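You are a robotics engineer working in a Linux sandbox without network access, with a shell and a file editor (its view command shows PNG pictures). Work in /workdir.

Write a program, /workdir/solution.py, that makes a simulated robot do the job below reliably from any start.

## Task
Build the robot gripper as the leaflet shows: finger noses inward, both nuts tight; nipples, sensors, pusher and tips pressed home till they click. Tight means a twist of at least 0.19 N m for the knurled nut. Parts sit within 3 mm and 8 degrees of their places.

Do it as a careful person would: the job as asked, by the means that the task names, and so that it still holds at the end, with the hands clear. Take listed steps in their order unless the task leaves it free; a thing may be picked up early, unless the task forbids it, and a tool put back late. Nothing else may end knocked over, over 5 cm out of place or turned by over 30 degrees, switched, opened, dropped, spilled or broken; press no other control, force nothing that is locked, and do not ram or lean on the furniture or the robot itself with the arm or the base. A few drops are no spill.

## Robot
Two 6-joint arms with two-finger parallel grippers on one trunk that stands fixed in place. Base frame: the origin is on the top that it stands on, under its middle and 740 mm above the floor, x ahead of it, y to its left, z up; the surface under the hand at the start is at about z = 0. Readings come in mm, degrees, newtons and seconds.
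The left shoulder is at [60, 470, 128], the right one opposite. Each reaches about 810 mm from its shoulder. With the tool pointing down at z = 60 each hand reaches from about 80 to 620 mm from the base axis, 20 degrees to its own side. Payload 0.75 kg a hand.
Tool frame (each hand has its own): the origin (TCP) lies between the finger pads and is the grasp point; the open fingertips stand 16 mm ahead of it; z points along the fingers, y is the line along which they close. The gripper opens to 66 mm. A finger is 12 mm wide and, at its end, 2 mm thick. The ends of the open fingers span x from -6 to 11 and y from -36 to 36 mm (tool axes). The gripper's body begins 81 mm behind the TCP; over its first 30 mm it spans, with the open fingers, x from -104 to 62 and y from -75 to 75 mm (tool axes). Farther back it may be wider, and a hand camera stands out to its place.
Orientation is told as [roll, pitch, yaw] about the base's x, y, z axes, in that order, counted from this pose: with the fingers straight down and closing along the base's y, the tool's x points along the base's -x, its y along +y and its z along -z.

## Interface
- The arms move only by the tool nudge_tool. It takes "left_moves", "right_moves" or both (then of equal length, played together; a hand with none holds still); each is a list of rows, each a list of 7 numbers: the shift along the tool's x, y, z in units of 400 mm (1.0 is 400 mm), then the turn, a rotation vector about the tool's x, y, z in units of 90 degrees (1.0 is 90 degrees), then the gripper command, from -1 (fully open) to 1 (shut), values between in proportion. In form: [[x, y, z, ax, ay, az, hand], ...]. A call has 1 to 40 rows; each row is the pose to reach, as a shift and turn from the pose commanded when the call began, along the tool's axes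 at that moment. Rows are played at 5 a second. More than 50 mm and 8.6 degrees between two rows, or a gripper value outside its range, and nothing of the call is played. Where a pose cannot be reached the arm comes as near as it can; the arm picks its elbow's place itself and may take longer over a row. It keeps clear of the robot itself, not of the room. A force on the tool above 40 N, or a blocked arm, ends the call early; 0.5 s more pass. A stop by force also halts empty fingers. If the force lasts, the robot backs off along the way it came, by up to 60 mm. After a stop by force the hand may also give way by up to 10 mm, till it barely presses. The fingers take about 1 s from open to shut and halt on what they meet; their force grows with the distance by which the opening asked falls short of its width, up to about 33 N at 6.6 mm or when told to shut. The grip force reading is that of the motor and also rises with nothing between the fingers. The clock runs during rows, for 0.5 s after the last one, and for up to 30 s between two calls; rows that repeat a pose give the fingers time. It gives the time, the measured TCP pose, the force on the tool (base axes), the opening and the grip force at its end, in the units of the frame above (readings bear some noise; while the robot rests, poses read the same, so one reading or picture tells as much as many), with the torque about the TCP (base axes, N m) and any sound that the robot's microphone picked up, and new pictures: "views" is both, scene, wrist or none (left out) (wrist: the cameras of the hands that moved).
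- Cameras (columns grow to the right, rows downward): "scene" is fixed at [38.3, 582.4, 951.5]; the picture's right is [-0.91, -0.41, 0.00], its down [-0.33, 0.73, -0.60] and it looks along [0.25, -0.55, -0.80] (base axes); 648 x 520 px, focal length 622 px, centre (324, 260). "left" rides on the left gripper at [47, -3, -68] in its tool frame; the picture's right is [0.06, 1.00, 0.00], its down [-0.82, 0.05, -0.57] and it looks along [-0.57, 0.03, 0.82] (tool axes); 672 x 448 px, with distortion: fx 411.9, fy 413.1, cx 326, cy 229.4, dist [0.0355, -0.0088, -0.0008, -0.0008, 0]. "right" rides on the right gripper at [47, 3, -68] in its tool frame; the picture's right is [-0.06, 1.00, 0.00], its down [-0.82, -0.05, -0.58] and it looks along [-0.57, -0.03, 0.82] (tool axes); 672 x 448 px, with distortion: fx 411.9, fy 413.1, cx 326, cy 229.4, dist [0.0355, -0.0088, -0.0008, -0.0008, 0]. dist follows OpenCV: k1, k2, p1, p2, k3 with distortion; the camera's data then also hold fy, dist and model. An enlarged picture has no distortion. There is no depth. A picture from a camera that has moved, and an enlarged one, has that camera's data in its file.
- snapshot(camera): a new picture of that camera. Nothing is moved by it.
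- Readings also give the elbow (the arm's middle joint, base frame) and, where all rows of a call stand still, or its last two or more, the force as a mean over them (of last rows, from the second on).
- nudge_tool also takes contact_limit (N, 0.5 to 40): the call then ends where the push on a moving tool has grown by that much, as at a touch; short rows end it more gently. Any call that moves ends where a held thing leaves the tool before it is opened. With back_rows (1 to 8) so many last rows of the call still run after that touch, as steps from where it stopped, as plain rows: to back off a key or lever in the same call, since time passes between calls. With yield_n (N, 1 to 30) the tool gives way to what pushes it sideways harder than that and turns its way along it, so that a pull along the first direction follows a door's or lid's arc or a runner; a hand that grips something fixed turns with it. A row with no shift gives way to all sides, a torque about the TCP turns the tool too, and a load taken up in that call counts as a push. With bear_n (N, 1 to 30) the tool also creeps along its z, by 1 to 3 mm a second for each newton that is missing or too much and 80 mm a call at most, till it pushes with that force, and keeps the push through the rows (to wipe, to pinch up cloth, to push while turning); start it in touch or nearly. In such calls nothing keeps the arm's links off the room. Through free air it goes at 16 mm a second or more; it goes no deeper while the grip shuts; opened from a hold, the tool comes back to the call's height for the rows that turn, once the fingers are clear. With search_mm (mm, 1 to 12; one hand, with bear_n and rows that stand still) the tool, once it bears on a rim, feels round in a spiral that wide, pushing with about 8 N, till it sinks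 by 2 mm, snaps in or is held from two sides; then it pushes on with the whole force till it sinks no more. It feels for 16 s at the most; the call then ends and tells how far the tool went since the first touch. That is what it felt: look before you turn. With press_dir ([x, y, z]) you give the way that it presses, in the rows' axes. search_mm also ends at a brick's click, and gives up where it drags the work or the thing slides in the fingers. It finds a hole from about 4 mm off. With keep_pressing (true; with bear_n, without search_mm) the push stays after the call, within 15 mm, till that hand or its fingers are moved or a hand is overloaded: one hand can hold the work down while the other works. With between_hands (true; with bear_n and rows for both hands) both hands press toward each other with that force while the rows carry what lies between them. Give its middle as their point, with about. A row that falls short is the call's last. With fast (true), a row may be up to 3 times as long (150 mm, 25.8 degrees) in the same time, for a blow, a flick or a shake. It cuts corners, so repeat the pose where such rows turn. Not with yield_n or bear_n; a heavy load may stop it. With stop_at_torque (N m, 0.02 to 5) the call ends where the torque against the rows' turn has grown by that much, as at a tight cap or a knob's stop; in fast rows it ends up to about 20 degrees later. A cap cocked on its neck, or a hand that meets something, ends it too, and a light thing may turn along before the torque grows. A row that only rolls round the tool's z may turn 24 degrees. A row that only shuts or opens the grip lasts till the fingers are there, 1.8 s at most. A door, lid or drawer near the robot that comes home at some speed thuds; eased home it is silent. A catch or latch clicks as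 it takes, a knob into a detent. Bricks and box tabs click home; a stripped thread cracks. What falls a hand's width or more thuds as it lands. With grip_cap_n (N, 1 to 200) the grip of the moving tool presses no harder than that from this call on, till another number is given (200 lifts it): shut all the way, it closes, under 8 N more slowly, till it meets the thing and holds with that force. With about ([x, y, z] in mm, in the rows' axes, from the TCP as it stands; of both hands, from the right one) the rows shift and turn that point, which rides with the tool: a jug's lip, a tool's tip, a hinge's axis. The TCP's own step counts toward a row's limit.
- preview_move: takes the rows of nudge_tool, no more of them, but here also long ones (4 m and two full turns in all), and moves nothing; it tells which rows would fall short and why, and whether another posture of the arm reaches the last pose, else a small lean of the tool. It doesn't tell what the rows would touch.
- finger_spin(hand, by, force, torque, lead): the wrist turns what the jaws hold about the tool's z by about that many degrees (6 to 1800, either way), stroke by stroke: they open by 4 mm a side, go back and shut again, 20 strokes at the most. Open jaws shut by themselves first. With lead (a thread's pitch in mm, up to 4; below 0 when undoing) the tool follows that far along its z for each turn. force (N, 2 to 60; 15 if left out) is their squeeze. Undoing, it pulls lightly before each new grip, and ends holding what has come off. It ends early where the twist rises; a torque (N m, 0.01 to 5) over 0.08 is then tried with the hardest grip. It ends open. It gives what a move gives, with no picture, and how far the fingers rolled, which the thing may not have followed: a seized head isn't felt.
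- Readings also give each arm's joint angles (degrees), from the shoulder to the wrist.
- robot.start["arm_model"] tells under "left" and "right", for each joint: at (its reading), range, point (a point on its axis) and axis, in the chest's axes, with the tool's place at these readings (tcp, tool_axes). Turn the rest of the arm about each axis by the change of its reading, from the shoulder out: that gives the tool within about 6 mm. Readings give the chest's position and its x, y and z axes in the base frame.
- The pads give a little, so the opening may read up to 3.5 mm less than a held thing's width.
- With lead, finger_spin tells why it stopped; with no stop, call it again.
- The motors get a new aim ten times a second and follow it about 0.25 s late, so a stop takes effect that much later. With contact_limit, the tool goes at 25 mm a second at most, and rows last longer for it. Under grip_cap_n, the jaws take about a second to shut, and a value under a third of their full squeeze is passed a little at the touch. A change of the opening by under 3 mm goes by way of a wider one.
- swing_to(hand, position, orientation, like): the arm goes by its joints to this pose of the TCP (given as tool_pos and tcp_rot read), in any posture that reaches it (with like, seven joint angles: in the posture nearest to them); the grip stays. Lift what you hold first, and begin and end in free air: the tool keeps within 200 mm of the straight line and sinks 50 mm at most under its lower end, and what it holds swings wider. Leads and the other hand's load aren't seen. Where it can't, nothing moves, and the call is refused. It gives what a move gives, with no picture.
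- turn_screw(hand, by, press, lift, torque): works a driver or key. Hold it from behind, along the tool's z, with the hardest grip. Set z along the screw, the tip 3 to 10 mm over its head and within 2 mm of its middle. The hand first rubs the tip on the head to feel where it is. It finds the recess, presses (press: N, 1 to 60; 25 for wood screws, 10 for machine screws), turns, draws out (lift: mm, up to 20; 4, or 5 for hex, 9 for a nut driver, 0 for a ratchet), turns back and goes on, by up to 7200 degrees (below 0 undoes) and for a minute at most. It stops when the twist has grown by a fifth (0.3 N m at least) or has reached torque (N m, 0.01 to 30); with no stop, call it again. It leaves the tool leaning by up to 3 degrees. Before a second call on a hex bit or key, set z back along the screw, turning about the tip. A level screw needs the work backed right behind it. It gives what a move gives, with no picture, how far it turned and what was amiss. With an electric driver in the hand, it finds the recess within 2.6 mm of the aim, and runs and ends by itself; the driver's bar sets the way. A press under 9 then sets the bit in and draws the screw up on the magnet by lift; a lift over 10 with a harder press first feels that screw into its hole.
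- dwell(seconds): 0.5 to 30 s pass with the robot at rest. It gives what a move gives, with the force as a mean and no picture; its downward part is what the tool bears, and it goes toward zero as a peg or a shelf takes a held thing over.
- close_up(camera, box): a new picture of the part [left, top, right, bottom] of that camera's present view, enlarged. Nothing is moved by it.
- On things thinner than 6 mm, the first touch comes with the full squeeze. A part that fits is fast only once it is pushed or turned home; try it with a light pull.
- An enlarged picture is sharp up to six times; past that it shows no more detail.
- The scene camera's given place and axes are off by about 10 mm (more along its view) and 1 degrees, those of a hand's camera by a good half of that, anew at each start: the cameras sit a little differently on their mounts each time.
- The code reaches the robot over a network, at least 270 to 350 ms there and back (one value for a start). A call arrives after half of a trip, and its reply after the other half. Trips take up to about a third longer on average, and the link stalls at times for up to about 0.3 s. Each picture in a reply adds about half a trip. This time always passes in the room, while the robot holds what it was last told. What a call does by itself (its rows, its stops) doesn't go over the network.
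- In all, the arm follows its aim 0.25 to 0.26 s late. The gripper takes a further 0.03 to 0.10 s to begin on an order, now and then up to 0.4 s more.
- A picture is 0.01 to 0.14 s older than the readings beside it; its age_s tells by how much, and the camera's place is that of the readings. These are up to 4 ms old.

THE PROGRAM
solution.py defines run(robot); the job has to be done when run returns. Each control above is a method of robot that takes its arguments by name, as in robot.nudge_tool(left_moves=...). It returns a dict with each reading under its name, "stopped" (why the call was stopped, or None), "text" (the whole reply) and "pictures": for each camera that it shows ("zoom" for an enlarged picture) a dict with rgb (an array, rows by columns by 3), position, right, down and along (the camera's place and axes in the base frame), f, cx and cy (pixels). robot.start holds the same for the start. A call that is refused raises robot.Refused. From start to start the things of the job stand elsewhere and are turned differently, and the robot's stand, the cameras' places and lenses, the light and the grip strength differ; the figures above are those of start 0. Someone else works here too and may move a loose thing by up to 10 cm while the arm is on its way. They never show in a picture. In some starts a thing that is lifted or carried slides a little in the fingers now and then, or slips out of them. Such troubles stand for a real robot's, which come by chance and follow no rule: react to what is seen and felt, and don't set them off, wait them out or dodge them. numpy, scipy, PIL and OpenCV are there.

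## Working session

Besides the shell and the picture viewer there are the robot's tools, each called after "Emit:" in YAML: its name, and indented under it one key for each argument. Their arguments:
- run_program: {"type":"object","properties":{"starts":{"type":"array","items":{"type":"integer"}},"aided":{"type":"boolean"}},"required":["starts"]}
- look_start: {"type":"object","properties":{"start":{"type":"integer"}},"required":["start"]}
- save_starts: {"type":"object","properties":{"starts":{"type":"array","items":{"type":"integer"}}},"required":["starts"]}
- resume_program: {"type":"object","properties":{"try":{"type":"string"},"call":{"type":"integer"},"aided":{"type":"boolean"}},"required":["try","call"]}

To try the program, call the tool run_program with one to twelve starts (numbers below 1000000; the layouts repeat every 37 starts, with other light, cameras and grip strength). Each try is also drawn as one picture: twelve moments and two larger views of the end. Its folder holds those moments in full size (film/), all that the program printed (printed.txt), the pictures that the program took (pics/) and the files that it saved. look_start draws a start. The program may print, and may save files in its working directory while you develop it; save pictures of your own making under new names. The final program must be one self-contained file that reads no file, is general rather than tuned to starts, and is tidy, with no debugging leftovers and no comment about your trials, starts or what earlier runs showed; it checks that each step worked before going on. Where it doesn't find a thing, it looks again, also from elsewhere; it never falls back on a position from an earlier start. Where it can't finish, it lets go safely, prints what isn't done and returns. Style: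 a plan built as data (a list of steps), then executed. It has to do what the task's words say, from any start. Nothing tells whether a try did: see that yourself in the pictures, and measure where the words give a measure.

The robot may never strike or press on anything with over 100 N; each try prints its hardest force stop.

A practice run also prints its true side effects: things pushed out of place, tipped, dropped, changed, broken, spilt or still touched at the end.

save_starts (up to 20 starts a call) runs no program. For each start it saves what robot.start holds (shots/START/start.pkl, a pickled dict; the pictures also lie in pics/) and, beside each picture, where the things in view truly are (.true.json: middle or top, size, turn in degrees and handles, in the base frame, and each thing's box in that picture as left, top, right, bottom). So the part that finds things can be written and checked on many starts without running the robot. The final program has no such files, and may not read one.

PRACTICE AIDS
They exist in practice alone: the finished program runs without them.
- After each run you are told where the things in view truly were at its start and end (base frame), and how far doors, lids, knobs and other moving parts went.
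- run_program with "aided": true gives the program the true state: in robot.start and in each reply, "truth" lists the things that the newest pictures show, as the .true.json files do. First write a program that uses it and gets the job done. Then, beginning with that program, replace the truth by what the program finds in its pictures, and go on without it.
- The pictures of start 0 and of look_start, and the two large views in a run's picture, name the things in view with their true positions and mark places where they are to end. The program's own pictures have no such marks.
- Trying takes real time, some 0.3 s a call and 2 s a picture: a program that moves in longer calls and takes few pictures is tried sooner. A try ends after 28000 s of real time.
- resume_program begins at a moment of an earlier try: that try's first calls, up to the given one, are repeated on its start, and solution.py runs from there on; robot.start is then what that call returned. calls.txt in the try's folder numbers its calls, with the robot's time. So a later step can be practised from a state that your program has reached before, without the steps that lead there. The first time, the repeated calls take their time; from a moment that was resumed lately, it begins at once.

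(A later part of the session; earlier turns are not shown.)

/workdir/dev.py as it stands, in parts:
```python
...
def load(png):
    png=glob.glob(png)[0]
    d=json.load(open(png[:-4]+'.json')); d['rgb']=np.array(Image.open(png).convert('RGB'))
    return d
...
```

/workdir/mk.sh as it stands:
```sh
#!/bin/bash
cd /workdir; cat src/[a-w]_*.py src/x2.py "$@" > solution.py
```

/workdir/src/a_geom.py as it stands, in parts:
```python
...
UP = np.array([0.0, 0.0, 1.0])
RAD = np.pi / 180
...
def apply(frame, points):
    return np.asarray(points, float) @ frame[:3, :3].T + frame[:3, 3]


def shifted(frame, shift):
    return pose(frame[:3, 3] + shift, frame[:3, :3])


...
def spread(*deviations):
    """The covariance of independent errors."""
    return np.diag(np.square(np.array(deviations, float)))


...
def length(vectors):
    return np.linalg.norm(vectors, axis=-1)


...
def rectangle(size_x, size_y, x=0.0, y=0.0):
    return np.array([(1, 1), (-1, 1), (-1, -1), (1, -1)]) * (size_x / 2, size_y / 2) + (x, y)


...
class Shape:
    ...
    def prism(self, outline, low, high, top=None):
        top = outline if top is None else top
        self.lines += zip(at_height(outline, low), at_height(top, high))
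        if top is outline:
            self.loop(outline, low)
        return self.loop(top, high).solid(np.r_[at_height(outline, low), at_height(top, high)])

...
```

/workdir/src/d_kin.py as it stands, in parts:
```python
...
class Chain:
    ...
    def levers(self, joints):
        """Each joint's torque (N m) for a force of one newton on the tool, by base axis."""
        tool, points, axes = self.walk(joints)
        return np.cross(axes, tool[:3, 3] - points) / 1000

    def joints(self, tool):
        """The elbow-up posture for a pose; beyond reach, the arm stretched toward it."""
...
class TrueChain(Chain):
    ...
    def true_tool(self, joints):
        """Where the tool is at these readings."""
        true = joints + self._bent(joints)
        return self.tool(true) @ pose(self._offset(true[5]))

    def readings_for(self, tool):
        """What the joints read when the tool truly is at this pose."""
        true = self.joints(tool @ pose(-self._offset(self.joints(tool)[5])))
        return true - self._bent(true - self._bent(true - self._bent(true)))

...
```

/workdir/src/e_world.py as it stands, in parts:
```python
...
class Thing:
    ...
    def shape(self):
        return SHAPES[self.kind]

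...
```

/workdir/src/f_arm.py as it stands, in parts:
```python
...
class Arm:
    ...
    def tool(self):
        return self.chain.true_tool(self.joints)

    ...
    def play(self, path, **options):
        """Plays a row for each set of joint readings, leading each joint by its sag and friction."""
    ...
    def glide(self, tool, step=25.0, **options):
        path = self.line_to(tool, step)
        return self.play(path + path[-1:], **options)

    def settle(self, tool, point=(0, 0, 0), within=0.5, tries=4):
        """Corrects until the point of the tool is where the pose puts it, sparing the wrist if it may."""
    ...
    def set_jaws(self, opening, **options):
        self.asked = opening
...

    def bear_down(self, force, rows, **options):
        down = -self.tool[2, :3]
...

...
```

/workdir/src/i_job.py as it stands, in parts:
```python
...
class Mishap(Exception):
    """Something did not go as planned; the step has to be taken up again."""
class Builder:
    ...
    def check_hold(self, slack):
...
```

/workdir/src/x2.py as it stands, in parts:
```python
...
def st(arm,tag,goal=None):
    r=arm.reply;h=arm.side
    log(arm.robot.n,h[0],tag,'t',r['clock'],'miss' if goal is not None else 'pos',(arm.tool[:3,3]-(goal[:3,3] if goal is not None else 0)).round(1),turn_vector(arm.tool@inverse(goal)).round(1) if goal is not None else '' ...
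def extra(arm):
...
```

```bash
cd /workdir && cat src/e_world.py src/f_arm.py src/g_survey.py
```

```text
# ---------------------------------------------------------------- the map of the table

JITTER = spread(0.3, 0.3, 0.3, 0.1, 0.1, 0.1)
FLAT = [0, 1, 5]


@dataclass(eq=False)
class Thing:
    kind: str
    place: np.ndarray

    @property
    def shape(self):
        return SHAPES[self.kind]

    @property
    def spot(self):
        return self.place[:2, 3]

    def distances(self, points):
        return self.shape.distances(apply(inverse(self.place), points))


class Shot(Picture):
    """A picture of a hand camera, with the readings that go with it."""

    def __init__(self, data, chain, joints, opening):
        super().__init__(data)
        self.chain, self.joints = chain, joints
        self.jaws = jaws_shape(opening)
        self.blocked = self.cover([(self.jaws, inverse(chain.mount))], 5)
        self.sightings = {}
        self.refresh()

    def refresh(self):
        self.camera = self.chain.camera(self.joints)
        self.slopes = self.chain.camera_slopes(self.joints)

    def frame(self, thing):
        return inverse(self.camera) @ thing.place

    def ground(self, pixels, height=0.0):
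        """Where the pixels' rays come down to this height."""
        rays = self.rays(pixels) @ self.camera[:3, :3].T
        return self.camera[:3, 3] + rays * (height - self.camera[2, 3]) / np.minimum(rays[..., 2:], -0.05)

    def share(self, thing):
        """How much of the thing lies in the free part of the picture."""
        seen = apply(self.frame(thing), thing.shape.creases(4.0)[:, :3])
        return float(np.mean(self.shows(self.project(seen)) & (seen[:, 2] > 15)))

    def before(self, thing, things):
        """The (shape, frame) pairs of the things that may hide some of this one."""
        ray = apply(self.frame(thing), thing.shape.middle)
        others = [(other.shape, self.frame(other)) for other in things if other is not thing]
        return [(shape, frame) for shape, frame in others
                if length(np.cross(unit(ray), apply(frame, shape.middle))) < shape.radius + thing.shape.radius]

    @cached_property
    def grey(self):
        """The colour of the bare table."""
        return np.median(self.smooth[::4, ::4][~self.blocked[::4, ::4]], 0)

    def coloured_like(self, kind, mask):
        """The share of the masked pixels that have the colour of this kind of thing."""
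        logs = np.log((self.smooth[mask] + 8) / (self.grey + 8))
        tint = np.array(TINTS.get(kind, (0, 0)))
        alike = length(logs[:, :2] - logs[:, 1:] - tint) < 0.15 + 0.35 * length(tint)
        if kind in ("cover", "rack", "pusher"):
            alike &= logs[:, 1] > -0.1 if kind == "pusher" else logs[:, 1] < -0.2
        return alike.sum() / max(len(alike), 1)

    def blobs(self, things, gap):
        """The clusters of edges on the table that none of the things explains."""
        busy = (self.gradient[0] > 2.0) & ~self.blocked
        busy &= ~self.cover([(thing.shape, self.frame(thing)) for thing in things], 5)
        _, labels, stats, _ = cv2.connectedComponentsWithStats(busy.astype(np.uint8))
        busy &= stats[labels, cv2.CC_STAT_AREA] > 10
        brush = cv2.getStructuringElement(cv2.MORPH_ELLIPSE, (gap, gap))
        count, labels = cv2.connectedComponents(cv2.dilate(busy.astype(np.uint8), brush))
        for label in range(1, count):
            mask = busy & (labels == label)
            pixels = np.argwhere(mask)[:, ::-1]
            points = self.ground(pixels, 15)
            slant = length(points - self.camera[:3, 3]) / self.camera[2, 3]
            usable = (slant < 1.75) & (abs(points[:, 0] - 320) < 400) & (abs(points[:, 1]) < 600)
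            if usable.sum() > 40:
                spot, radius = cv2.minEnclosingCircle(points[usable, :2].astype(np.float32))
                whole = self.shows(np.argwhere(labels == label)[:, ::-1], 1).all()
                yield Blob(self, mask, np.array(spot), radius, slant.mean() + (not whole))


@dataclass
class Blob:
    shot: Shot
    mask: np.ndarray
    spot: np.ndarray
    radius: float
    awkwardness: float


class Map:
    """The places of the things and the errors of the arms, fitted to all sightings together."""

    def __init__(self, chains):
        self.chains = list(chains)
        self.things, self.shots, self.jaw_sightings = [], [], []
        self.fixtures = [Thing("trunk", pose())]
        self.fixtures += [Thing("mount", flat_pose(*chain.shoulder[:2])) for chain in self.chains]
        self.adjust()

    def columns(self):
        sizes = [len(chain.errors) for chain in self.chains] + [3] * len(self.things)
        blocks = np.split(np.arange(sum(sizes)), np.cumsum(sizes)[:-1])
        return dict(zip(self.chains + self.things, blocks)), sum(sizes)

    def adjust(self, rounds=2):
        self.index, size = self.columns()
        for _ in range(rounds):
            stiffness, pull = np.eye(size) / 30 ** 2, np.zeros(size)
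            for columns, slopes, weights, errors in self._terms():
                stiffness[np.ix_(columns, columns)] += slopes.T @ weights @ slopes
                pull[columns] += slopes.T @ weights @ errors
            self.covariance = np.linalg.inv(stiffness)
            step = self.covariance @ pull
            for chain in self.chains:
                chain.errors = chain.errors + step[self.index[chain]]
            for thing in self.things:
                x, y, yaw = step[self.index[thing]]
                thing.place = thing.place @ flat_pose(x, y, 0, yaw)
            for shot in self.shots:
                shot.refresh()

    def _terms(self):
        for chain in self.chains:
            yield self.index[chain], np.eye(len(chain.errors)), np.diag(chain.DOUBTS ** -2), -chain.errors
        for chain, frame, weights in self.jaw_sightings:
            yield (self.index[chain][12:], -carry(inverse(chain.mount)), weights,
                   twist_between(inverse(chain.mount), frame))
        for shot in self.shots:
            if shot.sightings:
                yield self._shot_term(shot)

    def _shot_term(self, shot):
        things = list(shot.sightings)
        by_camera = np.vstack([-carry(shot.frame(thing)) for thing in things])
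        errors = [twist_between(shot.frame(thing), shot.sightings[thing][0]) for thing in things]
        trust = [shot.sightings[thing][1] for thing in things]
        weights = block_diag(*trust)
        for _ in range(3):
            gain = np.linalg.solve(by_camera.T @ weights @ by_camera + np.linalg.inv(JITTER), by_camera.T @ weights)
            rests = errors - (by_camera @ gain @ np.ravel(errors)).reshape(-1, 6)
            reduced = weights - weights @ by_camera @ gain
            weights = block_diag(*(own / (1 + rest @ own @ rest / 30) for own, rest in zip(trust, rests)))
        columns = np.concatenate([self.index[item] for item in [shot.chain] + things])
        slopes = np.c_[by_camera @ shot.slopes, np.kron(np.eye(len(things)), np.eye(6)[:, FLAT])]
        return columns, slopes, reduced, np.ravel(errors)

    def slack(self, shot, thing, shift=0.5, yaw=0.5):
        """The covariance of where the thing is expected in the shot, if it may be so far off."""
        by_camera = -carry(shot.frame(thing))
        columns, slopes = self.index[shot.chain], by_camera @ shot.slopes
        if thing in self.index:
            columns, slopes = np.r_[columns, self.index[thing]], np.c_[slopes, np.eye(6)[:, FLAT]]
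        return (slopes @ self.covariance[np.ix_(columns, columns)] @ slopes.T
                + by_camera @ JITTER @ by_camera.T + spread(shift, shift, 0.1, 0.05, 0.05, yaw))

    def see_jaws(self, data, chain, opening):
        """Finds from the fingers' outline how the camera sits on its mount."""
        picture, shape = Picture(data), jaws_shape(opening)
        anchor = inverse(chain.mount)
        slack = carry(anchor) @ spread(*chain.DOUBTS[12:]) @ carry(anchor).T
        fits = []
        for depth in range(-15, 16, 5):
            frame = shifted(anchor, (0, 0, depth))
            for _, shift in picture.likely_shifts(shape, frame, 70, 3, count=1):
                moved = shifted(frame, np.r_[shift * frame[2, 3] / picture.focal, 0])
                fits.append(picture.fit(shape, moved, slack, (14, 10, 6, 4, 2.5, 1.5), anchor=anchor))
        best = max(fits, key=lambda match: match.quality)
        if best.quality > 0.5:
            self.jaw_sightings.append((chain, *best.sighting()))
            self.adjust()
        return best.quality

    def sight(self, shot, thing):
        """Looks for the thing where the map expects it, and notes it if it shows well."""
        shot.sightings.pop(thing, None)
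        if shot.share(thing) > (0.3 if thing.kind in LARGE else 0.7):
            found = shot.seek(thing.shape, shot.frame(thing), self.slack(shot, thing, 1, 1), shot.before(thing, self.things + self.fixtures))
            if found.quality > 0.6:
                shot.sightings[thing] = found.sighting()

    def missing(self, counts):
        kinds = [thing.kind for thing in self.things]
        return [kind for kind, count in counts.items() if kinds.count(kind) < count]

    def guess(self, blob, kind):
        """The best match of this kind of thing to the blob, or None if it is no such thing."""
        shot, shape = blob.shot, SHAPES[kind]
        if blob.radius < 0.35 * shape.radius or shot.coloured_like(kind, blob.mask) < 0.03:
            return None
        trial = Thing(kind, flat_pose(*blob.spot))
        slack = self.slack(shot, trial, min(abs(blob.radius - shape.radius), 90) / 3 + 3, 10)
        others = shot.before(trial, self.things + self.fixtures)
        match = shot.seek(shape, shot.frame(trial), slack, others, SYMMETRY.get(kind, 0), 4)
        trial.place = shot.camera @ match.frame
        colour = shot.coloured_like(kind, shot.cover([(shape, match.frame)], -1) & ~shot.blocked)
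        shown = shot.share(trial) * len(match.points) / (len(shot.outline(shape, match.frame)[0]) + 1)
        on_blob = length(trial.spot - blob.spot) < blob.radius + 5
        if match.quality > (0.7 if kind in LARGE else 0.55) and colour > 0.4 and shown > 0.65 and on_blob:
            return match
        return None

    def discover_large(self, shot):
        for kind in self.missing(LARGE):
            for blob in shot.blobs(self.things + self.fixtures, 25):
                match = self.guess(blob, kind)
                if match:
                    self.things.append(Thing(kind, levelled(shot.camera @ match.frame)))
                    shot.sightings[self.things[-1]] = match.sighting()
                    self.adjust()
                    break

    def identify(self, blob, kinds, shots):
        """The thing that explains the blob best, judged in several shots; None if there is none."""
        options = []
        for kind in kinds:
            match = self.guess(blob, kind)
            if match:
                thing = Thing(kind, levelled(blob.shot.camera @ match.frame))
                views = [shot for shot in shots if shot is not blob.shot and shot.share(thing) > 0.9]
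                views.sort(key=lambda shot: length(shot.camera[:2, 3] - thing.spot))
                matches = [match] + [
                    shot.seek(thing.shape, shot.frame(thing), self.slack(shot, thing, 1, 2),
                              shot.before(thing, self.things + self.fixtures)) for shot in views[:3]]
                matches = [view for view in matches if view is match or len(view.points) > 10]
                options.append((np.mean([view.evidence for view in matches]),
                                np.mean([view.quality for view in matches]), thing))
        LOG.append((blob.spot.round(), round(blob.radius), [(o[2].kind, round(float(o[0]), 1), round(float(o[1]), 2)) for o in options]))
        options = [option for option in options if option[1] > 0.58]
        return max(options, key=lambda option: option[0])[2] if options else None

    def discover_small(self, shots):
        blobs = [blob for shot in shots for blob in shot.blobs(self.things + self.fixtures, 9)]
        for blob in sorted(blobs, key=lambda blob: blob.awkwardness + blob.radius / 100):
            if self.missing(SMALL) and blob.radius < 70 and self.is_free(blob.spot):
                thing = self.identify(blob, SMALL, shots)
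                if thing and self.is_free(thing.spot):
                    self.things.append(thing)

    def study(self):
        """Finds the large things, which calibrate the arms, and then the small ones."""
        leaflet = self.things[0]
        for shot in self.shots * 2:
            for thing in self.things[1:]:
                if thing not in shot.sightings:
                    self.sight(shot, thing)
            self.adjust(2 if shot.sightings else 1)
            self.discover_large(shot)
        views = sorted(self.shots, key=lambda shot: -shot.share(leaflet))[:7]
        twists = [twist_between(shot.frame(leaflet), shot.seek(
            leaflet.shape, shot.frame(leaflet), spread(8, 8, 0.5, 0.1, 0.1, 1.5)).frame) for shot in views]
        leaflet.place = levelled(nudged(leaflet.place, np.median(twists, 0)))
        for _ in range(3):
            self.discover_small(self.shots)
        for shot, thing in itertools.product(self.shots, self.things[1:]):
            self.sight(shot, thing)
        self.adjust(3)

    def is_free(self, spot):
        point = np.array([[*spot, 5.0]])
        return all(thing.distances(point)[0] > 8 for thing in self.things + self.fixtures)

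    def find_leaflet(self, data):
        picture, shape = Picture(data), SHAPES["leaflet"]
        axes = Rotation.from_matrix(np.transpose([data["right"], data["down"], data["along"]]))
        camera = pose(data["position"], axes.as_matrix())
        best = max((picture.seek(shape, inverse(camera) @ flat_pose(x, y), spread(25, 25, 10, 1, 1, 4))
                    for x in (470, 560, 650) for y in (-200, -100, 0, 100, 200, 300)),
                   key=lambda match: match.evidence)
        place = camera @ best.frame
        ray = place[:3, 3] - camera[:3, 3]
        return Thing("leaflet", levelled(shifted(place, -ray * place[2, 3] / ray[2]))), best.quality
LOG=[]

# ---------------------------------------------------------------- moving an arm

TRAVEL_HEIGHT = 200.0
GIVE = np.array([0.1, 0.18, 0.145, 1.0, 1.0, 1.0])  # degrees that a joint yields to one N m
ROW_UNITS = np.array([400, 400, 400, 90, 90, 90])
WIDEST = 66.0


def camera_pose(data):
    axes = Rotation.from_matrix(np.transpose([data["right"], data["down"], data["along"]]))
    return pose(data["position"], axes.as_matrix())


class Arm:
    """One arm, told in true poses; it allows for the sag and the friction of its joints."""

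    def __init__(self, robot, side):
        self.robot, self.side = robot, side
        self.sign = 1 if side == "left" else -1
        mount = inverse(self._read_tool(robot.start)) @ camera_pose(robot.start["pictures"][side])
        self.chain = TrueChain((60, 470 * self.sign, 128), mount)
        self.asked = WIDEST
        self.ways = np.zeros(6)
        self.heard = ""
        self.note(robot.start)

    def _read_tool(self, reply):
        rotation = Rotation.from_euler("xyz", reply[self.side + "_tcp_rot"], degrees=True)
        return pose(reply[self.side + "_tool_pos"], rotation.as_matrix() @ TOOL_DOWN)

    def note(self, reply):
        """Takes in the readings of a reply."""
        self.joints = self.chain.joints(self._read_tool(reply))
        self.opening = reply[self.side + "_opening"]
        self.reply = reply
        self.heard += reply.get("heard", "")
        return reply

    @property
    def tool(self):
        return self.chain.true_tool(self.joints)

    def polar(self, radius, bearing, yaw=0.0, lean=0.0, height=235.0):
        """A pose told from the shoulder, with angles counted toward the other arm."""
        place = self.chain.shoulder + turn((0, 0, -self.sign * bearing)) @ (radius, 0, 0)
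        return pose((*place[:2], height), tool_rotation(-self.sign * (bearing + yaw), lean))

    def bearing(self, spot):
        return np.degrees(np.arctan2(*(spot[:2] - self.chain.shoulder[:2])[::-1]))

    def margin(self, tool):
        """How many degrees the tightest joint has to spare at this pose."""
        joints = self.chain.readings_for(tool)
        return min((joints - JOINT_LOW).min(), (JOINT_HIGH - joints).min())

    def lead(self, joints):
        """How far the aim has to be ahead of joints that go on the way they last moved."""
        sag = GIVE * self.chain.weight(joints)
        return np.array([0.27, 0.17 + 0.46 * abs(sag[1]), 0.45, 0.15, 0.08, 0.3]) * self.ways - sag

    def swing(self, tool):
        joints = self.chain.readings_for(tool)
        self.ways = np.sign(joints - self.joints)
        aim = joints + self.lead(joints)
        goal = self.chain.tool(aim)
        like = np.insert(aim * (-self.sign, 1, 1, -self.sign, 1, -self.sign), 2, 0)
        return self.note(self.robot.swing_to(
            hand=self.side, position=goal[:3, 3].tolist(), like=like.tolist(),
            orientation=Rotation.from_matrix(goal[:3, :3] @ TOOL_DOWN).as_euler("xyz", degrees=True).tolist()))

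    def play(self, path, **options):
        """Plays a row for each set of joint readings, leading each joint by its sag and friction."""
        start, last, rows = self.chain.tool(self.joints + self.lead(self.joints)), self.joints, []
        grip = float(np.clip(1 - 2 * self.asked / WIDEST, -1, 1))
        for joints in path:
            moving = abs(joints - last) > (0.02, 0.02, 0.03, 0.3, 0.1, 0.3)
            self.ways = np.where(moving, np.sign(joints - last), self.ways)
            last = np.where(moving, joints, last)
            aim = self.chain.tool(joints + self.lead(joints))
            rows.append((twist_between(start, aim) / ROW_UNITS).tolist() + [grip])
        return self.note(self.robot.nudge_tool(**{self.side + "_moves": rows}, **options))

    def line_to(self, tool, step):
        """The readings along a straight way to the pose."""
        start = self.tool
        twist = twist_between(start, tool)
        count = int(max(length(twist[:3]) / step, length(twist[3:]) / 6)) + 1
        return [self.chain.readings_for(nudged(start, twist * (index + 1) / count)) for index in range(count)]

    def glide(self, tool, step=25.0, **options):
        path = self.line_to(tool, step)
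        return self.play(path + path[-1:], **options)

    def settle(self, tool, point=(0, 0, 0), within=0.5, tries=4):
        """Corrects until the point of the tool is where the pose puts it, sparing the wrist if it may."""
        for _ in range(tries):
            goal = self.chain.readings_for(tool)
            askew = abs(goal - self.joints) > 0.8
            miss = apply(tool, point) - apply(self.tool, point)
            if length(miss * (1, 1, 0.4)) < within and not askew.any():
                break
            goal[3:] = np.where(askew, goal, self.joints)[3:]
            miss = apply(tool, point) - apply(self.chain.true_tool(goal), point)
            goal[:3] += np.linalg.solve(self.chain.levers(goal)[:3].T * 1000 * RAD, miss)
            self.play([goal] * 2)
        return apply(tool, point) - apply(self.tool, point)

    def set_jaws(self, opening, **options):
        self.asked = opening
        return self.play([self.joints], **options)

    def bear_down(self, force, rows, **options):
        down = -self.tool[2, :3]
        return self.play([self.joints] * rows, bear_n=force, press_dir=down.tolist(), **options)

    def look(self):
        if self.side not in self.reply["pictures"]:
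            self.play([self.joints], views="wrist")
        return Shot(self.reply["pictures"][self.side], self.chain, self.joints, self.opening)

    def look_closer(self, pixels):
        """An enlarged shot of the part of the view round these pixels."""
        size = np.array([672.0, 448.0])
        half = size / 2 * np.clip((np.ptp(pixels, axis=0) / size).max() + 0.08, 1 / 4, 1)
        middle = np.clip((pixels.min(0) + pixels.max(0)) / 2, half, size - half)
        box = np.r_[middle - half, middle + half].round().astype(int).tolist()
        reply = self.robot.close_up(camera=self.side, box=box)
        return Shot(reply["pictures"]["zoom"], self.chain, self.joints, self.opening)

    def above(self, tool, height=TRAVEL_HEIGHT):
        """The pose raised to this height, and drawn in as far as the arm's reach asks."""
        raised = shifted(tool, UP * max(height - tool[2, 3], 0))
        inward = unit((self.chain.shoulder - tool[:3, 3]) * (1, 1, 0))
        while self.chain.joints(raised)[2] < JOINT_LOW[2] + 8:
            raised = shifted(raised, 3 * inward)
        return raised

    def rise(self):
        if self.tool[2, 3] < TRAVEL_HEIGHT - 20:
            self.glide(self.above(self.tool), 35)

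SURVEY = [(180, 15, 0, -15), (300, -5, 30, -15), (360, 5, 0, 0), (360, 25, -30, -15), (420, 35, 30, -15),
          (420, 35, -30, -15), (440, 48, -60, 10), (420, 55, -30, -15), (300, 45, -150, -15),
          (300, 65, 0, 0), (470, 65, 120, -15), (360, 65, 150, -15), (300, 45, 120, -15),
          (240, 35, 150, -15)]
PARKED = (200, 0)


def survey(robot, arms):
    table = Map(arm.chain for arm in arms)
    for arm in arms:
        arm.swing(arm.polar(*PARKED))
    table.things.append(table.find_leaflet(robot.snapshot(camera="scene")["pictures"]["scene"])[0])
    for arm in arms:
        table.see_jaws(robot.snapshot(camera=arm.side)["pictures"][arm.side], arm.chain, arm.opening)
        for view in SURVEY:
            arm.swing(arm.polar(*view))
            table.shots.append(arm.look())
        arm.swing(arm.polar(*PARKED))
    table.study()
    return table
```

```bash
cd /workdir && cat src/h_plan.py src/i_job.py src/x2.py /tmp/x.py dev.py pics.py dry.py
```

```text
# ---------------------------------------------------------------- choosing grasps

PINCH = np.array([2.5, 0.0, 11.5])  # where the pads meet a part, in the tool's frame
HOVER = 40.0


@dataclass(frozen=True)
class Hold:
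    """Where a part may be pinched: a point, the width there and the ways the camera may face."""
    point: tuple
    width: float
    yaws: tuple = tuple(range(0, 360, 15))


HOLDS = {
    "sensor": [Hold((0, 0, 18), 14)],
    "nipple": [Hold((0, 0, 16.5), 14.9, tuple(range(0, 360, 60)))],
    "ring": [Hold((0, 0, 6), 26)],
    "pin": [Hold((0, 0, 21.5), 8)],
    "housing": [Hold((0, 0, 16), 46, (0, 180))],
    "piston": [Hold((0, 0, 22), 12)],
    "guide": [Hold((0, 0, 8), 46, (0, 180))],
    "slide": [Hold((0, 0, 19), 14, (0, 90, 180, 270))],
    "cover": [Hold((0, 0, 5.8), 46, (0, 180))],
    "pusher": [Hold((0, 0, 7.5), 18)],
    "nut": [Hold((0, 0, 11.5), 26)],
    "finger": [Hold((0, 0, 24), 24, (0, 180)), Hold((4.35, 0, 35), 32.7, (90, 270))],
    "tip": [Hold((0, 0, 10), 16)],
}


@cache
def hand_shape(opening):
    """All of the hand that may touch something: fingers, camera, body and wrist."""
    shape = Shape()
    for blade in jaws_shape(opening).solids[::2]:
        shape.solid(blade)
    for side in (1, -1):
        shape.prism(rectangle(50, 38, 0, side * (opening / 2 + 27)), -81, -27)
    shape.prism(rectangle(66, 60, 57), -120, -50)
    shape.prism(rectangle(180, 160, -21), -150, -76)
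    return shape.prism(rectangle(120, 120), -260, -150)


def gap_between(shape, place, things):
    """The least distance of the shape at this place from any of the things, up to 30."""
    gap, back, corners = 30.0, inverse(place), apply(place, shape.corners)
    for thing in things:
        middle = apply(thing.place, thing.shape.middle)
        if shape.distances(apply(back, [middle]))[0] - thing.shape.radius < gap:
            edges = apply(back @ thing.place, thing.shape.creases(4.0)[:, :3])
            gap = min(gap, shape.distances(edges).min(), thing.distances(corners).min())
    return gap


@dataclass
class Carry:
    """One move of a part: the arm, the tool's pose in the part's frame, and where the part goes."""
    arm: Arm
    grasp: np.ndarray
    width: float
    goal: np.ndarray
    cost: float


def alike_poses(kind, place):
    """The poses in which the part looks and works the same."""
    return [place @ flat_pose(0, 0, 0, yaw) for yaw in range(0, 360, SYMMETRY.get(kind, 15))]


def grasps(thing, leans):
    """(Tool pose in the thing's frame, width, lean) of each way to take it."""
    for hold, lean in itertools.product(HOLDS[thing.kind], leans):
        for yaw in hold.yaws:
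            tool = thing.place @ pose(hold.point, tool_rotation(yaw, lean)) @ pose(-PINCH)
            lowest = apply(tool, hand_shape(0).corners)[:, 2].min()
            yield inverse(thing.place) @ shifted(tool, UP * max(1.5 - lowest, 0)), hold.width, lean


class Planner:
    """Weighs poses of the hands among a fixed set of obstacles."""

    def __init__(self, obstacles):
        self.obstacles = obstacles
        self.known = {}

    def strain(self, arm, tool, opening, lift):
        """How awkward the pose is; infinite where the arm cannot go there and that much higher."""
        key = arm.side, opening, lift, (tool.round(2) + 0.0).tobytes()
            self.known[key] = np.inf
            if arm.chain.joints(tool)[2] > JOINT_LOW[2]:
                margin = min(arm.margin(tool), arm.margin(shifted(tool, UP * lift)))
                gap = gap_between(hand_shape(opening), tool, self.obstacles) if margin > 0 else 0
                if gap > 1.5:
                    self.known[key] = 15 / (margin + 4) + 8 / gap + abs(arm.chain.joints(tool)[5]) / 300

    def best_carry(self, arms, thing, goals, lift, leans=(0,)):
        best = None
        for arm, (grasp, width, lean) in itertools.product(arms, grasps(thing, leans)):
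            start = self.strain(arm, thing.place @ grasp, min(width + 14, WIDEST), HOVER) + abs(lean) / 12
            for goal in goals if start < (best.cost if best else np.inf) else []:
                cost = start + self.strain(arm, goal @ grasp, width + 8, lift)
                if cost < (best.cost if best else np.inf):
                    best = Carry(arm, grasp, width, goal, cost)
        return best

    def free_spots(self, thing, giver, taker):
        """Bare spots of the table that suit both arms, the best first."""
        grid = np.array([(x, y, 5.0) for x in range(60, 500, 12) for y in range(-420, 421, 12)])
        room = np.min([other.distances(grid) for other in self.obstacles], 0)
        room -= length(thing.shape.corners[:, :2]).max()
        far_giver, far_taker = (length(grid[:, :2] - arm.chain.shoulder[:2]) for arm in (giver, taker))
        score = (np.minimum(room, 45) - 0.5 * np.maximum(far_taker - 520, 0)
                 - 0.2 * np.maximum(far_giver - 540, 0) - 0.02 * length(grid[:, :2] - thing.spot)
                 - 0.5 * np.maximum(170 - length(grid[:, :2]), 0))
        usable = (room > 14) & (far_taker < 580) & (far_giver < 660) & (np.minimum(far_giver, far_taker) > 250)
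        while usable.any():
            spot = grid[np.where(usable, score, -np.inf).argmax()]
            usable &= length(grid - spot) > 40
            yield spot[:2]

    def best_relay(self, arms, thing, goals, lift):
        """The carry to a spot of the table from where the thing can be taken to one of the goals."""
        options = []
        for giver, taker in itertools.product(arms, arms):
            if (length(thing.spot - giver.chain.shoulder[:2]) > 720
                    or length(goals[0][:2, 3] - taker.chain.shoulder[:2]) > 600):
                continue
            found = []
            for spot in itertools.islice(self.free_spots(thing, giver, taker), 10):
                for yaw in range(0, SYMMETRY.get(thing.kind, 15), 30):
                    stop = Thing(thing.kind, flat_pose(*spot, 0, yaw))
                    second = self.best_carry([taker], stop, goals, lift)
                    first = second and self.best_carry(
                        [giver], thing, alike_poses(thing.kind, stop.place), HOVER, (0, 12, 24, 35, -12, -24, -35))
                    if first:
                        found.append(replace(first, cost=first.cost + second.cost))
                if len({tuple(carry.goal[:2, 3]) for carry in found}) >= 3:
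                    break
            options += found
        return min(options, key=lambda carry: carry.cost, default=None)


# ---------------------------------------------------------------- the plan

@dataclass(frozen=True)
class Step:
    """A part, its seat (x, y, z, yaw) on the flange, how deep it goes in, and what makes it fast."""
    kind: str
    seat: tuple
    depth: float
    fastening: str = "rest"


PLAN = [
    Step("sensor", (-63, PORT_Y, 4, 0), 10, "click"),
    Step("sensor", (63, PORT_Y, 4, 0), 10, "click"),
    Step("nipple", (-21, PORT_Y, 4, 30), 10, "click"),
    Step("nipple", (21, PORT_Y, 4, 30), 10, "click"),
    Step("ring", (0, STACK_Y, 14, 0), 8),
    Step("pin", (-DOWEL_X, STACK_Y, 2, 0), 12),
    Step("pin", (DOWEL_X, STACK_Y, 2, 0), 12),
    Step("housing", (0, STACK_Y, 14, 0), 60),
    Step("piston", (0, STACK_Y, 24, 0), 14),
    Step("guide", (0, STACK_Y, 38, 0), 36),
    Step("slide", (-SLIDE_X, STACK_Y, 42, 0), 10),
    Step("slide", (SLIDE_X, STACK_Y, 42, 0), 10),
    Step("cover", (0, STACK_Y, 52, 0), 26),
    Step("pusher", (0, STACK_Y, 64, 0), 8, "click"),
    Step("nut", (-STUD_X, STACK_Y, 61, 0), 13, "screw"),
    Step("nut", (STUD_X, STACK_Y, 61, 0), 13, "screw"),
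    Step("finger", (-SLIDE_X, STACK_Y, 62, 0), 16),
    Step("finger", (SLIDE_X, STACK_Y, 62, 180), 16),
    Step("tip", (FINGER_PIN_X - SLIDE_X, STACK_Y, 102, 0), 8, "click"),
    Step("tip", (SLIDE_X - FINGER_PIN_X, STACK_Y, 102, 0), 8, "click"),
]


class Mishap(Exception):
    """Something did not go as planned; the step has to be taken up again."""


class Builder:
    def __init__(self, robot, arms, table):
        self.robot, self.arms, self.table = robot, arms, table
        self.flange = next(thing for thing in table.things if thing.kind == "flange")
        self.built = [self.flange]
        self.arm = self.part = self.held = None

    def obstacles(self, thing):
        return [other for other in self.table.things + self.table.fixtures if other is not thing]

    def choose(self, step):
        """The part to take next and its carry, and whether that carry ends at the seat."""
        goals = alike_poses(step.kind, self.flange.place @ flat_pose(*step.seat))
        loose = [thing for thing in self.table.things if thing.kind == step.kind and thing not in self.built]
        for direct in (True, False):
            options = []
            for thing in loose:
                planner = Planner(self.obstacles(thing))
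                carry = (planner.best_carry if direct else planner.best_relay)(self.arms, thing, goals, step.depth + 12)
                options += [(thing, carry, direct)] if carry else []
            if options:
                return min(options, key=lambda option: option[1].cost)
        raise Mishap("no way to carry it")

    def use(self, arm):
        if self.arm not in (None, arm):
            self.arm.rise()
            self.arm.swing(self.arm.polar(*PARKED))
        self.arm = arm

    def travel(self, tool):
        self.arm.rise()
        self.arm.swing(self.arm.above(tool))

    def raised(self, tool, height):
        return self.arm.above(tool, tool[2, 3] + height)

    def pick(self, thing, carry):
        self.use(carry.arm)
        arm = self.arm
        self.travel(thing.place @ carry.grasp)
        arm.asked = carry.width + 14
        arm.glide(shifted(thing.place @ carry.grasp, UP * HOVER), views="wrist")
        shot = arm.look()
        match = shot.seek(thing.shape, shot.frame(thing), spread(2, 2, 0.4, 0.15, 0.15, 3), shot.before(thing, self.table.things))
        log('  seen', thing.kind, round(match.quality, 2), twist_between(thing.place, shot.camera @ match.frame))
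        if match.quality < 0.5:
            raise Mishap("not there")
        thing.place = levelled(shot.camera @ match.frame)
        tool = thing.place @ carry.grasp
        arm.glide(tool, 12)
        arm.settle(tool, PINCH, 0.6)
        st(arm, 'at part', tool)
        arm.set_jaws(0, grip_cap_n=6 if thing.kind == "ring" else 200)
        st(arm, 'shut', tool)
        self.part, self.held = thing, inverse(arm.tool) @ thing.place
        self.held[1, 3] = inverse(carry.grasp)[1, 3]
        arm.glide(shifted(arm.tool, UP * HOVER), 12, views="wrist")
        st(arm, 'lifted', shifted(tool, UP * HOVER))
        self.check_hold(spread(1, 0.4, 0.4, 1, 2, 1))

    def check_hold(self, slack):
        arm = self.arm
        shot = arm.look()
        lever = carry(pose(-PINCH) @ self.held)
        match = shot.fit(self.part.shape, inverse(arm.chain.mount) @ self.held, lever @ slack @ lever.T, (10, 6, 4, 2.5, 1.5))
        held = arm.chain.mount @ match.frame
        log('  held', round(match.quality, 2), len(match.points), held[:3, 3] - self.held[:3, 3], turn_vector(held @ inverse(self.held)))
        self.held = held

    def find_flange(self, site):
        shot = self.arm.look()
        flange = self.flange
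        others = shot.before(flange, self.obstacles(self.part)) + [(self.part.shape, inverse(self.arm.chain.mount) @ self.held)]
        match = shot.seek(flange.shape, shot.frame(flange), spread(1.5, 1.5, 0.5, 0.15, 0.15, 0.3), others)
        seen = shot.camera @ match.frame
        change = flat_pose(*apply(seen, site), yaw_of(seen)) @ pose(-np.array(site)) @ inverse(flange.place)
        log('  flange', round(match.quality, 2), len(match.points), apply(seen, site) - apply(flange.place, site), turn_vector(seen @ inverse(flange.place)))
        for thing in self.built:
            thing.place = change @ thing.place

    def release(self, width):
        arm = self.arm
        self.part.place = arm.tool @ self.held
        arm.set_jaws(width + 8)
        st(arm, 'open')
        arm.glide(self.raised(arm.tool, HOVER), 12, views="wrist")
        shot = arm.look()
        thing, self.part = self.part, None
        match = shot.seek(thing.shape, shot.frame(thing), spread(1, 1, 1, 1, 1, 2), shot.before(thing, self.table.things))
        log(self.robot.n, ' left', round(match.quality, 2), twist_between(thing.place, shot.camera @ match.frame))

    def set_down(self, carry):
        arm = self.arm
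        self.travel(carry.goal @ inverse(self.held))
        arm.glide(shifted(carry.goal @ inverse(self.held), UP * HOVER), views="wrist")
        self.check_hold(spread(1, 0.4, 0.4, 1, 2, 1))
        tool = carry.goal @ inverse(self.held)
        arm.glide(shifted(tool, UP * 3), 10)
        st(arm, 'near table', tool)
        arm.glide(shifted(arm.tool, UP * (tool[2, 3] - arm.tool[2, 3] - 0.7)), 1.5)
        st(arm, 'on table', tool)
        thing = self.part
        self.release(carry.width)
        thing.place = levelled(thing.place)

    def line_up(self, step, carry):
        arm = self.arm
        seat = inverse(self.flange.place) @ carry.goal

        def tool(height):
            return shifted(self.flange.place @ seat, UP * height) @ inverse(self.held)

        self.travel(tool(0))
        for height in (60, 12):
            arm.glide(self.raised(tool(0), step.depth + height), views="wrist")
            self.check_hold(spread(1, 0.4, 0.4, 1, 2, 1))
            self.find_flange(seat[:3, 3] + UP * step.depth)
        arm.glide(tool(step.depth + 2.5), 5)
        st(arm, 'near', tool(step.depth + 2.5))
        arm.settle(tool(step.depth + 2.5), self.held[:3, 3], 0.4)
        st(arm, 'settled', tool(step.depth + 2.5))
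        return tool

    def mount(self, step, carry):
        arm = self.arm
        tool = self.line_up(step, carry)
        save('m%d.pkl' % self.robot.n, self)
        if step.fastening == "screw":
            raise Mishap("nut")
        arm.glide(tool(step.depth - 5), 2)
        st(arm, 'entered', tool(step.depth - 5))
        arm.glide(tool(0), 4)
        st(arm, 'down', tool(0))
        arm.bear_down(12 if step.fastening == "click" else 4, 6, views="wrist")
        st(arm, 'pressed', tool(0))
        self.check_hold(spread(1, 0.4, 1, 1, 2, 1))
        log('  seat error', twist_between(tool(0) @ self.held, arm.tool @ self.held))
        thing, seat = self.part, tool(0) @ self.held
        self.release(carry.width)
        thing.place = seat
        self.built.append(thing)

    def take(self, step):
        while True:
            t = time.time()
            thing, carry, direct = self.choose(step)
            log('##', self.robot.n, step.kind, thing.spot.round(), carry.arm.side, 'direct' if direct else carry.goal[:2, 3], 'cost', round(carry.cost, 1), 'joints', carry.arm.chain.joints(thing.place @ carry.grasp).round(), carry.arm.chain.joints(carry.goal @ carry.grasp).round(), round(time.time() - t, 1))
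            self.pick(thing, carry)
            if direct:
                return self.mount(step, carry)
            self.set_down(carry)

import pickle,time,os
np.set_printoptions(precision=2,suppress=True,linewidth=200)
_LF=[None]
def log(*a):
    if _LF[0] is None: _LF[0]=open('log.txt','w')
    print(*a,file=_LF[0],flush=True)
class Spy:
    def __init__(s,robot,n=0): s._r=robot;s.start=robot.start;s.Refused=robot.Refused;s.n=n;s.f=open('calls.pkl','wb')
    def __getattr__(s,name):
        def call(**k):
            r=getattr(s._r,name)(**k);s.n+=1
            pickle.dump((s.n,name,k,dict(r)),s.f);s.f.flush();return r
        return call
def save(name,b):
    robot,arms,table=b.robot,b.arms,b.table
    pickle.dump(dict(built=[table.things.index(t) for t in b.built],arm=b.arm and arms.index(b.arm),part=b.part and table.things.index(b.part),held=b.held,n=robot.n,arms=[{**{k:getattr(a,k) for k in('side','sign','asked','ways','joints','opening')},'err':a.chain.errors,'mount':a.chain.given_mount} for a in arms],things=[(t.kind,t.place) for t in table.things]),open(name,'wb'))
def restore(name,robot):
    d=pickle.load(open(name,'rb'));arms=[];robot=Spy(robot,d['n']) if robot else None
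    for e in d['arms']:
        a=Arm.__new__(Arm);e.pop('aim',0);a.asked=66;a.heard='';a.__dict__.update(e);a.robot=robot;a.chain=TrueChain((60,470*a.sign,128),e['mount']);arms.append(a)
    table=Map(a.chain for a in arms)
    for a in arms: a.chain.errors=a.err
    table.things=[Thing(*t) for t in d['things']]
    b=Builder(robot,arms,table)
    if 'built' in d:
        b.built=[table.things[i] for i in d['built']];b.held=d['held'];b.arm=None if d['arm'] is None else arms[d['arm']];b.part=None if d['part'] is None else table.things[d['part']]
    for a in arms:
        a.reply=dict(pictures={})
    return b

def st(arm,tag,goal=None):
    r=arm.reply;h=arm.side
    log(arm.robot.n,h[0],tag,'t',r['clock'],'miss' if goal is not None else 'pos',(arm.tool[:3,3]-(goal[:3,3] if goal is not None else 0)).round(1),turn_vector(arm.tool@inverse(goal)).round(1) if goal is not None else '','F',r[h+'_wrist_force'],'open',arm.opening,r[h+'_finger_force'],r['stopped'] or '',{k:v for k,v in r.items() if not k.startswith(('left','right','chest','clock','text','pictures','stopped','truth'))} or '')
def extra(arm):
    log('    TEXT',[l for l in arm.reply['text'].split('\n') if not l.startswith(('left_','right_','chest','clock'))])
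def near(table,kind,spot): return min((t for t in table.things if t.kind==kind),key=lambda t:length(t.spot-spot))
def run(robot):
    b=restore('/workdir/runs/010_start10/state.pkl',robot)
    for i,step in enumerate(PLAN):
        save('s%d.pkl'%i,b)
        b.take(step)
import json,glob,pickle,os,sys
from PIL import Image
for f in sorted(glob.glob('/workdir/src/[a-w]_*.py')): exec(compile(open(f).read(),f,'exec'))
from mont import mont
np.set_printoptions(precision=2,suppress=True,linewidth=170)
def load(png):
    png=glob.glob(png)[0]
    d=json.load(open(png[:-4]+'.json')); d['rgb']=np.array(Image.open(png).convert('RGB'))
    return d
def campose(d):
    M=np.array([d['right'],d['down'],d['along']]).T
    u,s,v=np.linalg.svd(M)
    return pose(d['position'],u@v)
def truth(png):
    return json.load(open(glob.glob(png)[0][:-4]+'.true.json'))['things']
def draw(pic,items,scale=1,crop=False,size=None):
    im=cv2.resize(pic.rgb,None,fx=scale,fy=scale,interpolation=cv2.INTER_CUBIC).copy(); allp=[]
    for it in items:
        sh,T=it[:2]
        m=pic.match(sh,T,1.5,[o[:2] for o in items if o is not it])
        px=pic.project(apply(T,m.points)); e=m.errors(T); allp+=list(px)
        for p,ee,c in zip(px,e,m.clear):
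            col=(0,255,0) if abs(ee)<0.8 and c>0.2 else (255,0,0)
            cv2.circle(im,tuple((((p+.5)*scale-.5)*16).astype(int)),12,col,-1,cv2.LINE_AA,4)
        if len(it)>2 and len(px): cv2.putText(im,it[2],tuple((px.min(0)*scale).astype(int)),0,0.4,(255,255,0),1)
    if crop and allp:
        a=np.array(allp)*scale; lo=np.maximum(a.min(0)-20,0).astype(int); hi=(a.max(0)+20).astype(int)
        im=im[lo[1]:hi[1],lo[0]:hi[0]]
    if size:
        k=size/max(im.shape[:2]); im=cv2.resize(im,None,fx=k,fy=k,interpolation=cv2.INTER_AREA)
    return im
exec(open('/workdir/src/x2.py').read())
def calls(d):
    out=[];f=open(glob.glob(f'/workdir/runs/{d}*/calls.pkl')[0],'rb')
    while True:
        try: out.append(pickle.load(f))
        except Exception: return out
class Replay:
    def __init__(s,d,start): s.c=calls(d);s.i=0;s.start=pickle.load(open(f'/workdir/shots/{start}/start.pkl','rb'));s.Refused=KeyError
    def __getattr__(s,name):
        def call(**k):
            n,nm,kk,r=s.c[s.i];s.i+=1;assert nm==name,(n,nm,name);return r
        return call
def shots_of(d,b,lo=0,hi=10**6):
    out={}
    for n,name,k,r in calls(d):
        for a in b.arms:
            if lo<=n<=hi and a.side in r['pictures'] and a.side+'_tool_pos' in r:
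                a.note(r);out[n]=a.look()
    return out
from dev import *
d=sys.argv[1];lo,hi=(int(sys.argv[2]),int(sys.argv[3])) if len(sys.argv)>3 else (0,10**6)
ims=[]
for n,name,k,r in calls(d):
    if lo<=n<=hi:
        for c,p in r['pictures'].items():
            im=np.array(p['rgb']).copy();cv2.putText(im,str(n),(5,440),0,1,(255,255,0),2);ims.append(im)
cols=2 if len(ims)<=4 else 3 if len(ims)<=9 else 4 if len(ims)<=16 else 5
mont(ims[:25],'/tmp/a.png',cols,float(sys.argv[4]) if len(sys.argv)>4 else min(0.8,2.1/cols))
from dev import *
b=restore(sys.argv[1],None)
for step in PLAN[len(b.built)-1:]:
    t=time.time();th,c,d=b.choose(step);print(step.kind,th.spot.round(),c.arm.side,d,c.goal[:2,3].round(),round(c.cost,1),c.arm.chain.joints(th.place@c.grasp).round(),c.arm.chain.joints(c.goal@c.grasp).round(),round(time.time()-t,1))
    th.place=b.flange.place@flat_pose(*step.seat);b.built.append(th)
```

```bash
cd /workdir && ls runs | tail -40; ls start0/pics; ls shots/10 shots/10/pics; python3 - <<'E'
import json
d=json.load(open('/workdir/shots/10/pics/000_scene.true.json'))
for t in d['things']: print(t)
print({k:v for k,v in d.items() if k!='things'})
E
```

```text
002_start4
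003_start4
004_start4
005_start4
006_start1
006_start6
007_start13
007_start5
008_start1
008_start10
008_start18
008_start19
008_start6
008_start7
009_start10
009_start19
009_start6
010_start10
010_start19
011_start10
012_start10
013_start10
014_start10
015_start10
000_left.json
000_left.png
000_right.json
000_right.png
000_scene.json
000_scene.png
shots/10:
pics
start.pkl

shots/10/pics:
000_left.json
000_left.png
000_left.true.json
000_right.json
000_right.png
000_right.true.json
000_scene.json
000_scene.png
000_scene.true.json
{'name': 'gripper flange', 'centre': [197.0, 44.0, 37.0], 'size': [184.0, 100.0, 74.0], 'yaw': -12.0, 'tilt': 0, 'foot_top_z': [0.0, 74.0], 'box': [250, 242, 344, 326]}
{'name': 'dowel pin', 'centre': [343.0, -1.0, 15.0], 'size': [8.0, 8.0, 30.0], 'yaw': -135.0, 'tilt': 0, 'foot_top_z': [0.0, 30.0], 'box': [256, 229, 261, 240]}
{'name': 'dowel pin', 'centre': [171.0, -109.0, 15.0], 'size': [8.0, 8.0, 30.0], 'yaw': 28.0, 'tilt': 0, 'foot_top_z': [0.0, 30.0], 'box': [349, 236, 353, 247]}
{'name': 'orange cushion ring', 'centre': [425.0, -469.0, 5.0], 'size': [26.0, 26.0, 10.0], 'yaw': -104.0, 'tilt': 0, 'foot_top_z': [0.0, 10.0], 'box': [349, 120, 358, 129]}
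{'name': 'yellow housing', 'centre': [428.0, -71.0, 12.0], 'size': [172.0, 46.0, 24.0], 'yaw': 87.0, 'tilt': 0, 'foot_top_z': [0.0, 24.0], 'box': [217, 175, 285, 229]}
{'name': 'piston', 'centre': [422.0, -341.0, 24.0], 'size': [31.0, 31.0, 48.0], 'yaw': 30.0, 'tilt': 0, 'foot_top_z': [0.0, 48.0], 'box': [319, 134, 331, 153]}
{'name': 'blue guide plate', 'centre': [55.0, 291.0, 7.0], 'size': [172.0, 46.0, 14.0], 'yaw': -159.0, 'tilt': 0, 'foot_top_z': [0.0, 14.0], 'box': [215, 386, 320, 442]}
{'name': 'jaw slide', 'centre': [376.0, -208.0, 18.0], 'size': [38.0, 24.0, 36.0], 'yaw': 82.0, 'tilt': 0, 'foot_top_z': [0.0, 36.0], 'box': [298, 170, 316, 189]}
{'name': 'jaw slide', 'centre': [248.0, -355.0, 18.0], 'size': [38.0, 24.0, 36.0], 'yaw': -116.0, 'tilt': 0, 'foot_top_z': [0.0, 36.0], 'box': [375, 161, 393, 178]}
{'name': 'black cover plate', 'centre': [277.0, 299.0, 5.0], 'size': [172.0, 46.0, 9.0], 'yaw': -60.0, 'tilt': 0, 'foot_top_z': [0.0, 9.0], 'box': [148, 306, 201, 391]}
{'name': 'gripper finger', 'centre': [184.0, -313.0, 24.0], 'size': [33.0, 24.0, 48.0], 'yaw': 93.0, 'tilt': 0, 'foot_top_z': [0.0, 48.0], 'box': [390, 176, 406, 197]}
{'name': 'gripper finger', 'centre': [165.0, -248.0, 24.0], 'size': [33.0, 24.0, 48.0], 'yaw': 120.0, 'tilt': 0, 'foot_top_z': [0.0, 48.0], 'box': [383, 194, 395, 215]}
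{'name': 'brass hose nipple', 'centre': [120.0, -57.0, 17.0], 'size': [17.0, 17.0, 33.0], 'yaw': -111.0, 'tilt': 0, 'foot_top_z': [0.0, 33.0], 'box': [352, 260, 361, 273]}
{'name': 'brass hose nipple', 'centre': [364.0, -413.0, 17.0], 'size': [17.0, 17.0, 33.0], 'yaw': 5.0, 'tilt': 0, 'foot_top_z': [0.0, 33.0], 'box': [357, 133, 363, 145]}
{'name': 'green sensor', 'centre': [76.0, -349.0, 18.0], 'size': [14.0, 14.0, 36.0], 'yaw': -53.0, 'tilt': 0, 'foot_top_z': [0.0, 36.0], 'box': [441, 193, 449, 206]}
{'name': 'green sensor', 'centre': [526.0, -293.0, 18.0], 'size': [14.0, 14.0, 36.0], 'yaw': 173.0, 'tilt': 0, 'foot_top_z': [0.0, 36.0], 'box': [280, 131, 285, 144]}
{'time_s': 0.0}
```

View /workdir/start0/pics/000_scene.png

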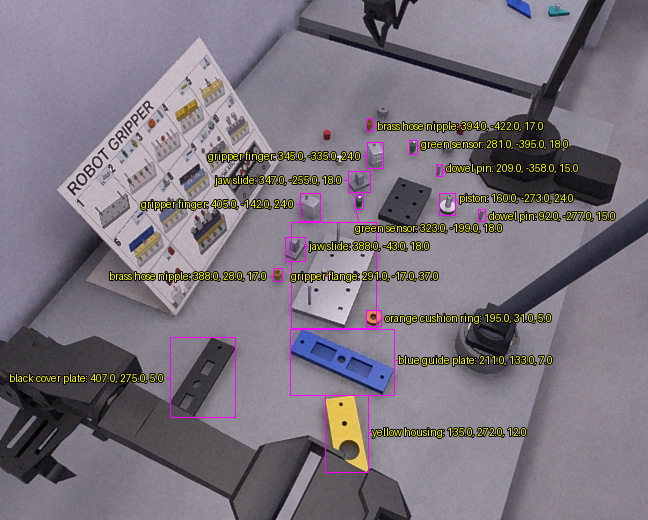

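```bash
cd /workdir && python3 - <<'E'
import re
p='src/h_plan.py';s=open(p).read()
s=s.replace('''    shape.prism(rectangle(66, 60, 57), -120, -50)
    shape.prism(rectangle(180, 160, -21), -150, -76)
    return shape.prism(rectangle(120, 120), -260, -150)''','''    shape.prism(rectangle(44, 44, 48), -115, -50)
    shape.prism(rectangle(84, 154), -150, -78)
    shape.prism(rectangle(70, 54, -72), -145, -78)
    return shape.prism(rectangle(110, 110), -260, -150)''')
open(p,'w').write(s)
p='src/f_arm.py';s=open(p).read()
a=s.index('    def settle(');b=s.index('    def set_jaws(')
s=s[:a]+'''    def settle(self, tool, point=(0, 0, 0), within=0.5, tries=3):
        """Corrects sideways until the point of the tool is over where the pose puts it."""
        for _ in range(tries):
            goal = self.chain.readings_for(tool)
            askew = abs(goal - self.joints)[3:] > 0.8
            miss = apply(tool, point) - apply(self.tool, point)
            if length(miss) > 15:
                raise Mishap("the hand does not get there")
            if length(miss * (1, 1, 0.25)) < within and not askew.any():
                break
            goal[3:] = np.where(askew, goal[3:], self.joints[3:])
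            miss = apply(tool, point) - apply(self.chain.true_tool(goal), point)
            goal[:3] += np.linalg.solve(self.chain.levers(goal)[:3].T * 1000 * RAD, miss)
            self.play([goal] * 2)
        return apply(tool, point) - apply(self.tool, point)

'''+s[b:]
s=s.replace('''def camera_pose(data):''','''class Mishap(Exception):
    """Something did not go as planned; the step has to be taken up again."""


def camera_pose(data):''')
open(p,'w').write(s)
p='src/i_job.py';s=open(p).read()
s=s.replace('''class Mishap(Exception):
    """Something did not go as planned; the step has to be taken up again."""


''','')
a=s.index('        if step.fastening == "screw":');b=s.index("        self.check_hold(spread(1, 0.4, 1, 1, 2, 1))")
s=s[:a]+'''        height = lambda: (arm.tool @ self.held)[2, 3] - (tool(0) @ self.held)[2, 3]
        if step.fastening == "screw":
            raise Mishap("nut")
        arm.glide(shifted(arm.tool, UP * (step.depth - 5 - height())), 2)
        st(arm, 'entered', tool(step.depth - 5))
        if height() > step.depth - 2:
            arm.bear_down(8, 3, search_mm=3)
            st(arm, 'searched', tool(0)); extra(arm)
        if height() > 2:
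            arm.glide(shifted(arm.tool, -UP * height()), 4, contact_limit=15)
            st(arm, 'down', tool(0))
        arm.bear_down(12 if step.fastening == "click" else 4, 6, views="wrist")
        st(arm, 'pressed', tool(0))
'''+s[b:]
open(p,'w').write(s)
E
./mk.sh /tmp/x.py
```

```text
(no output)
```

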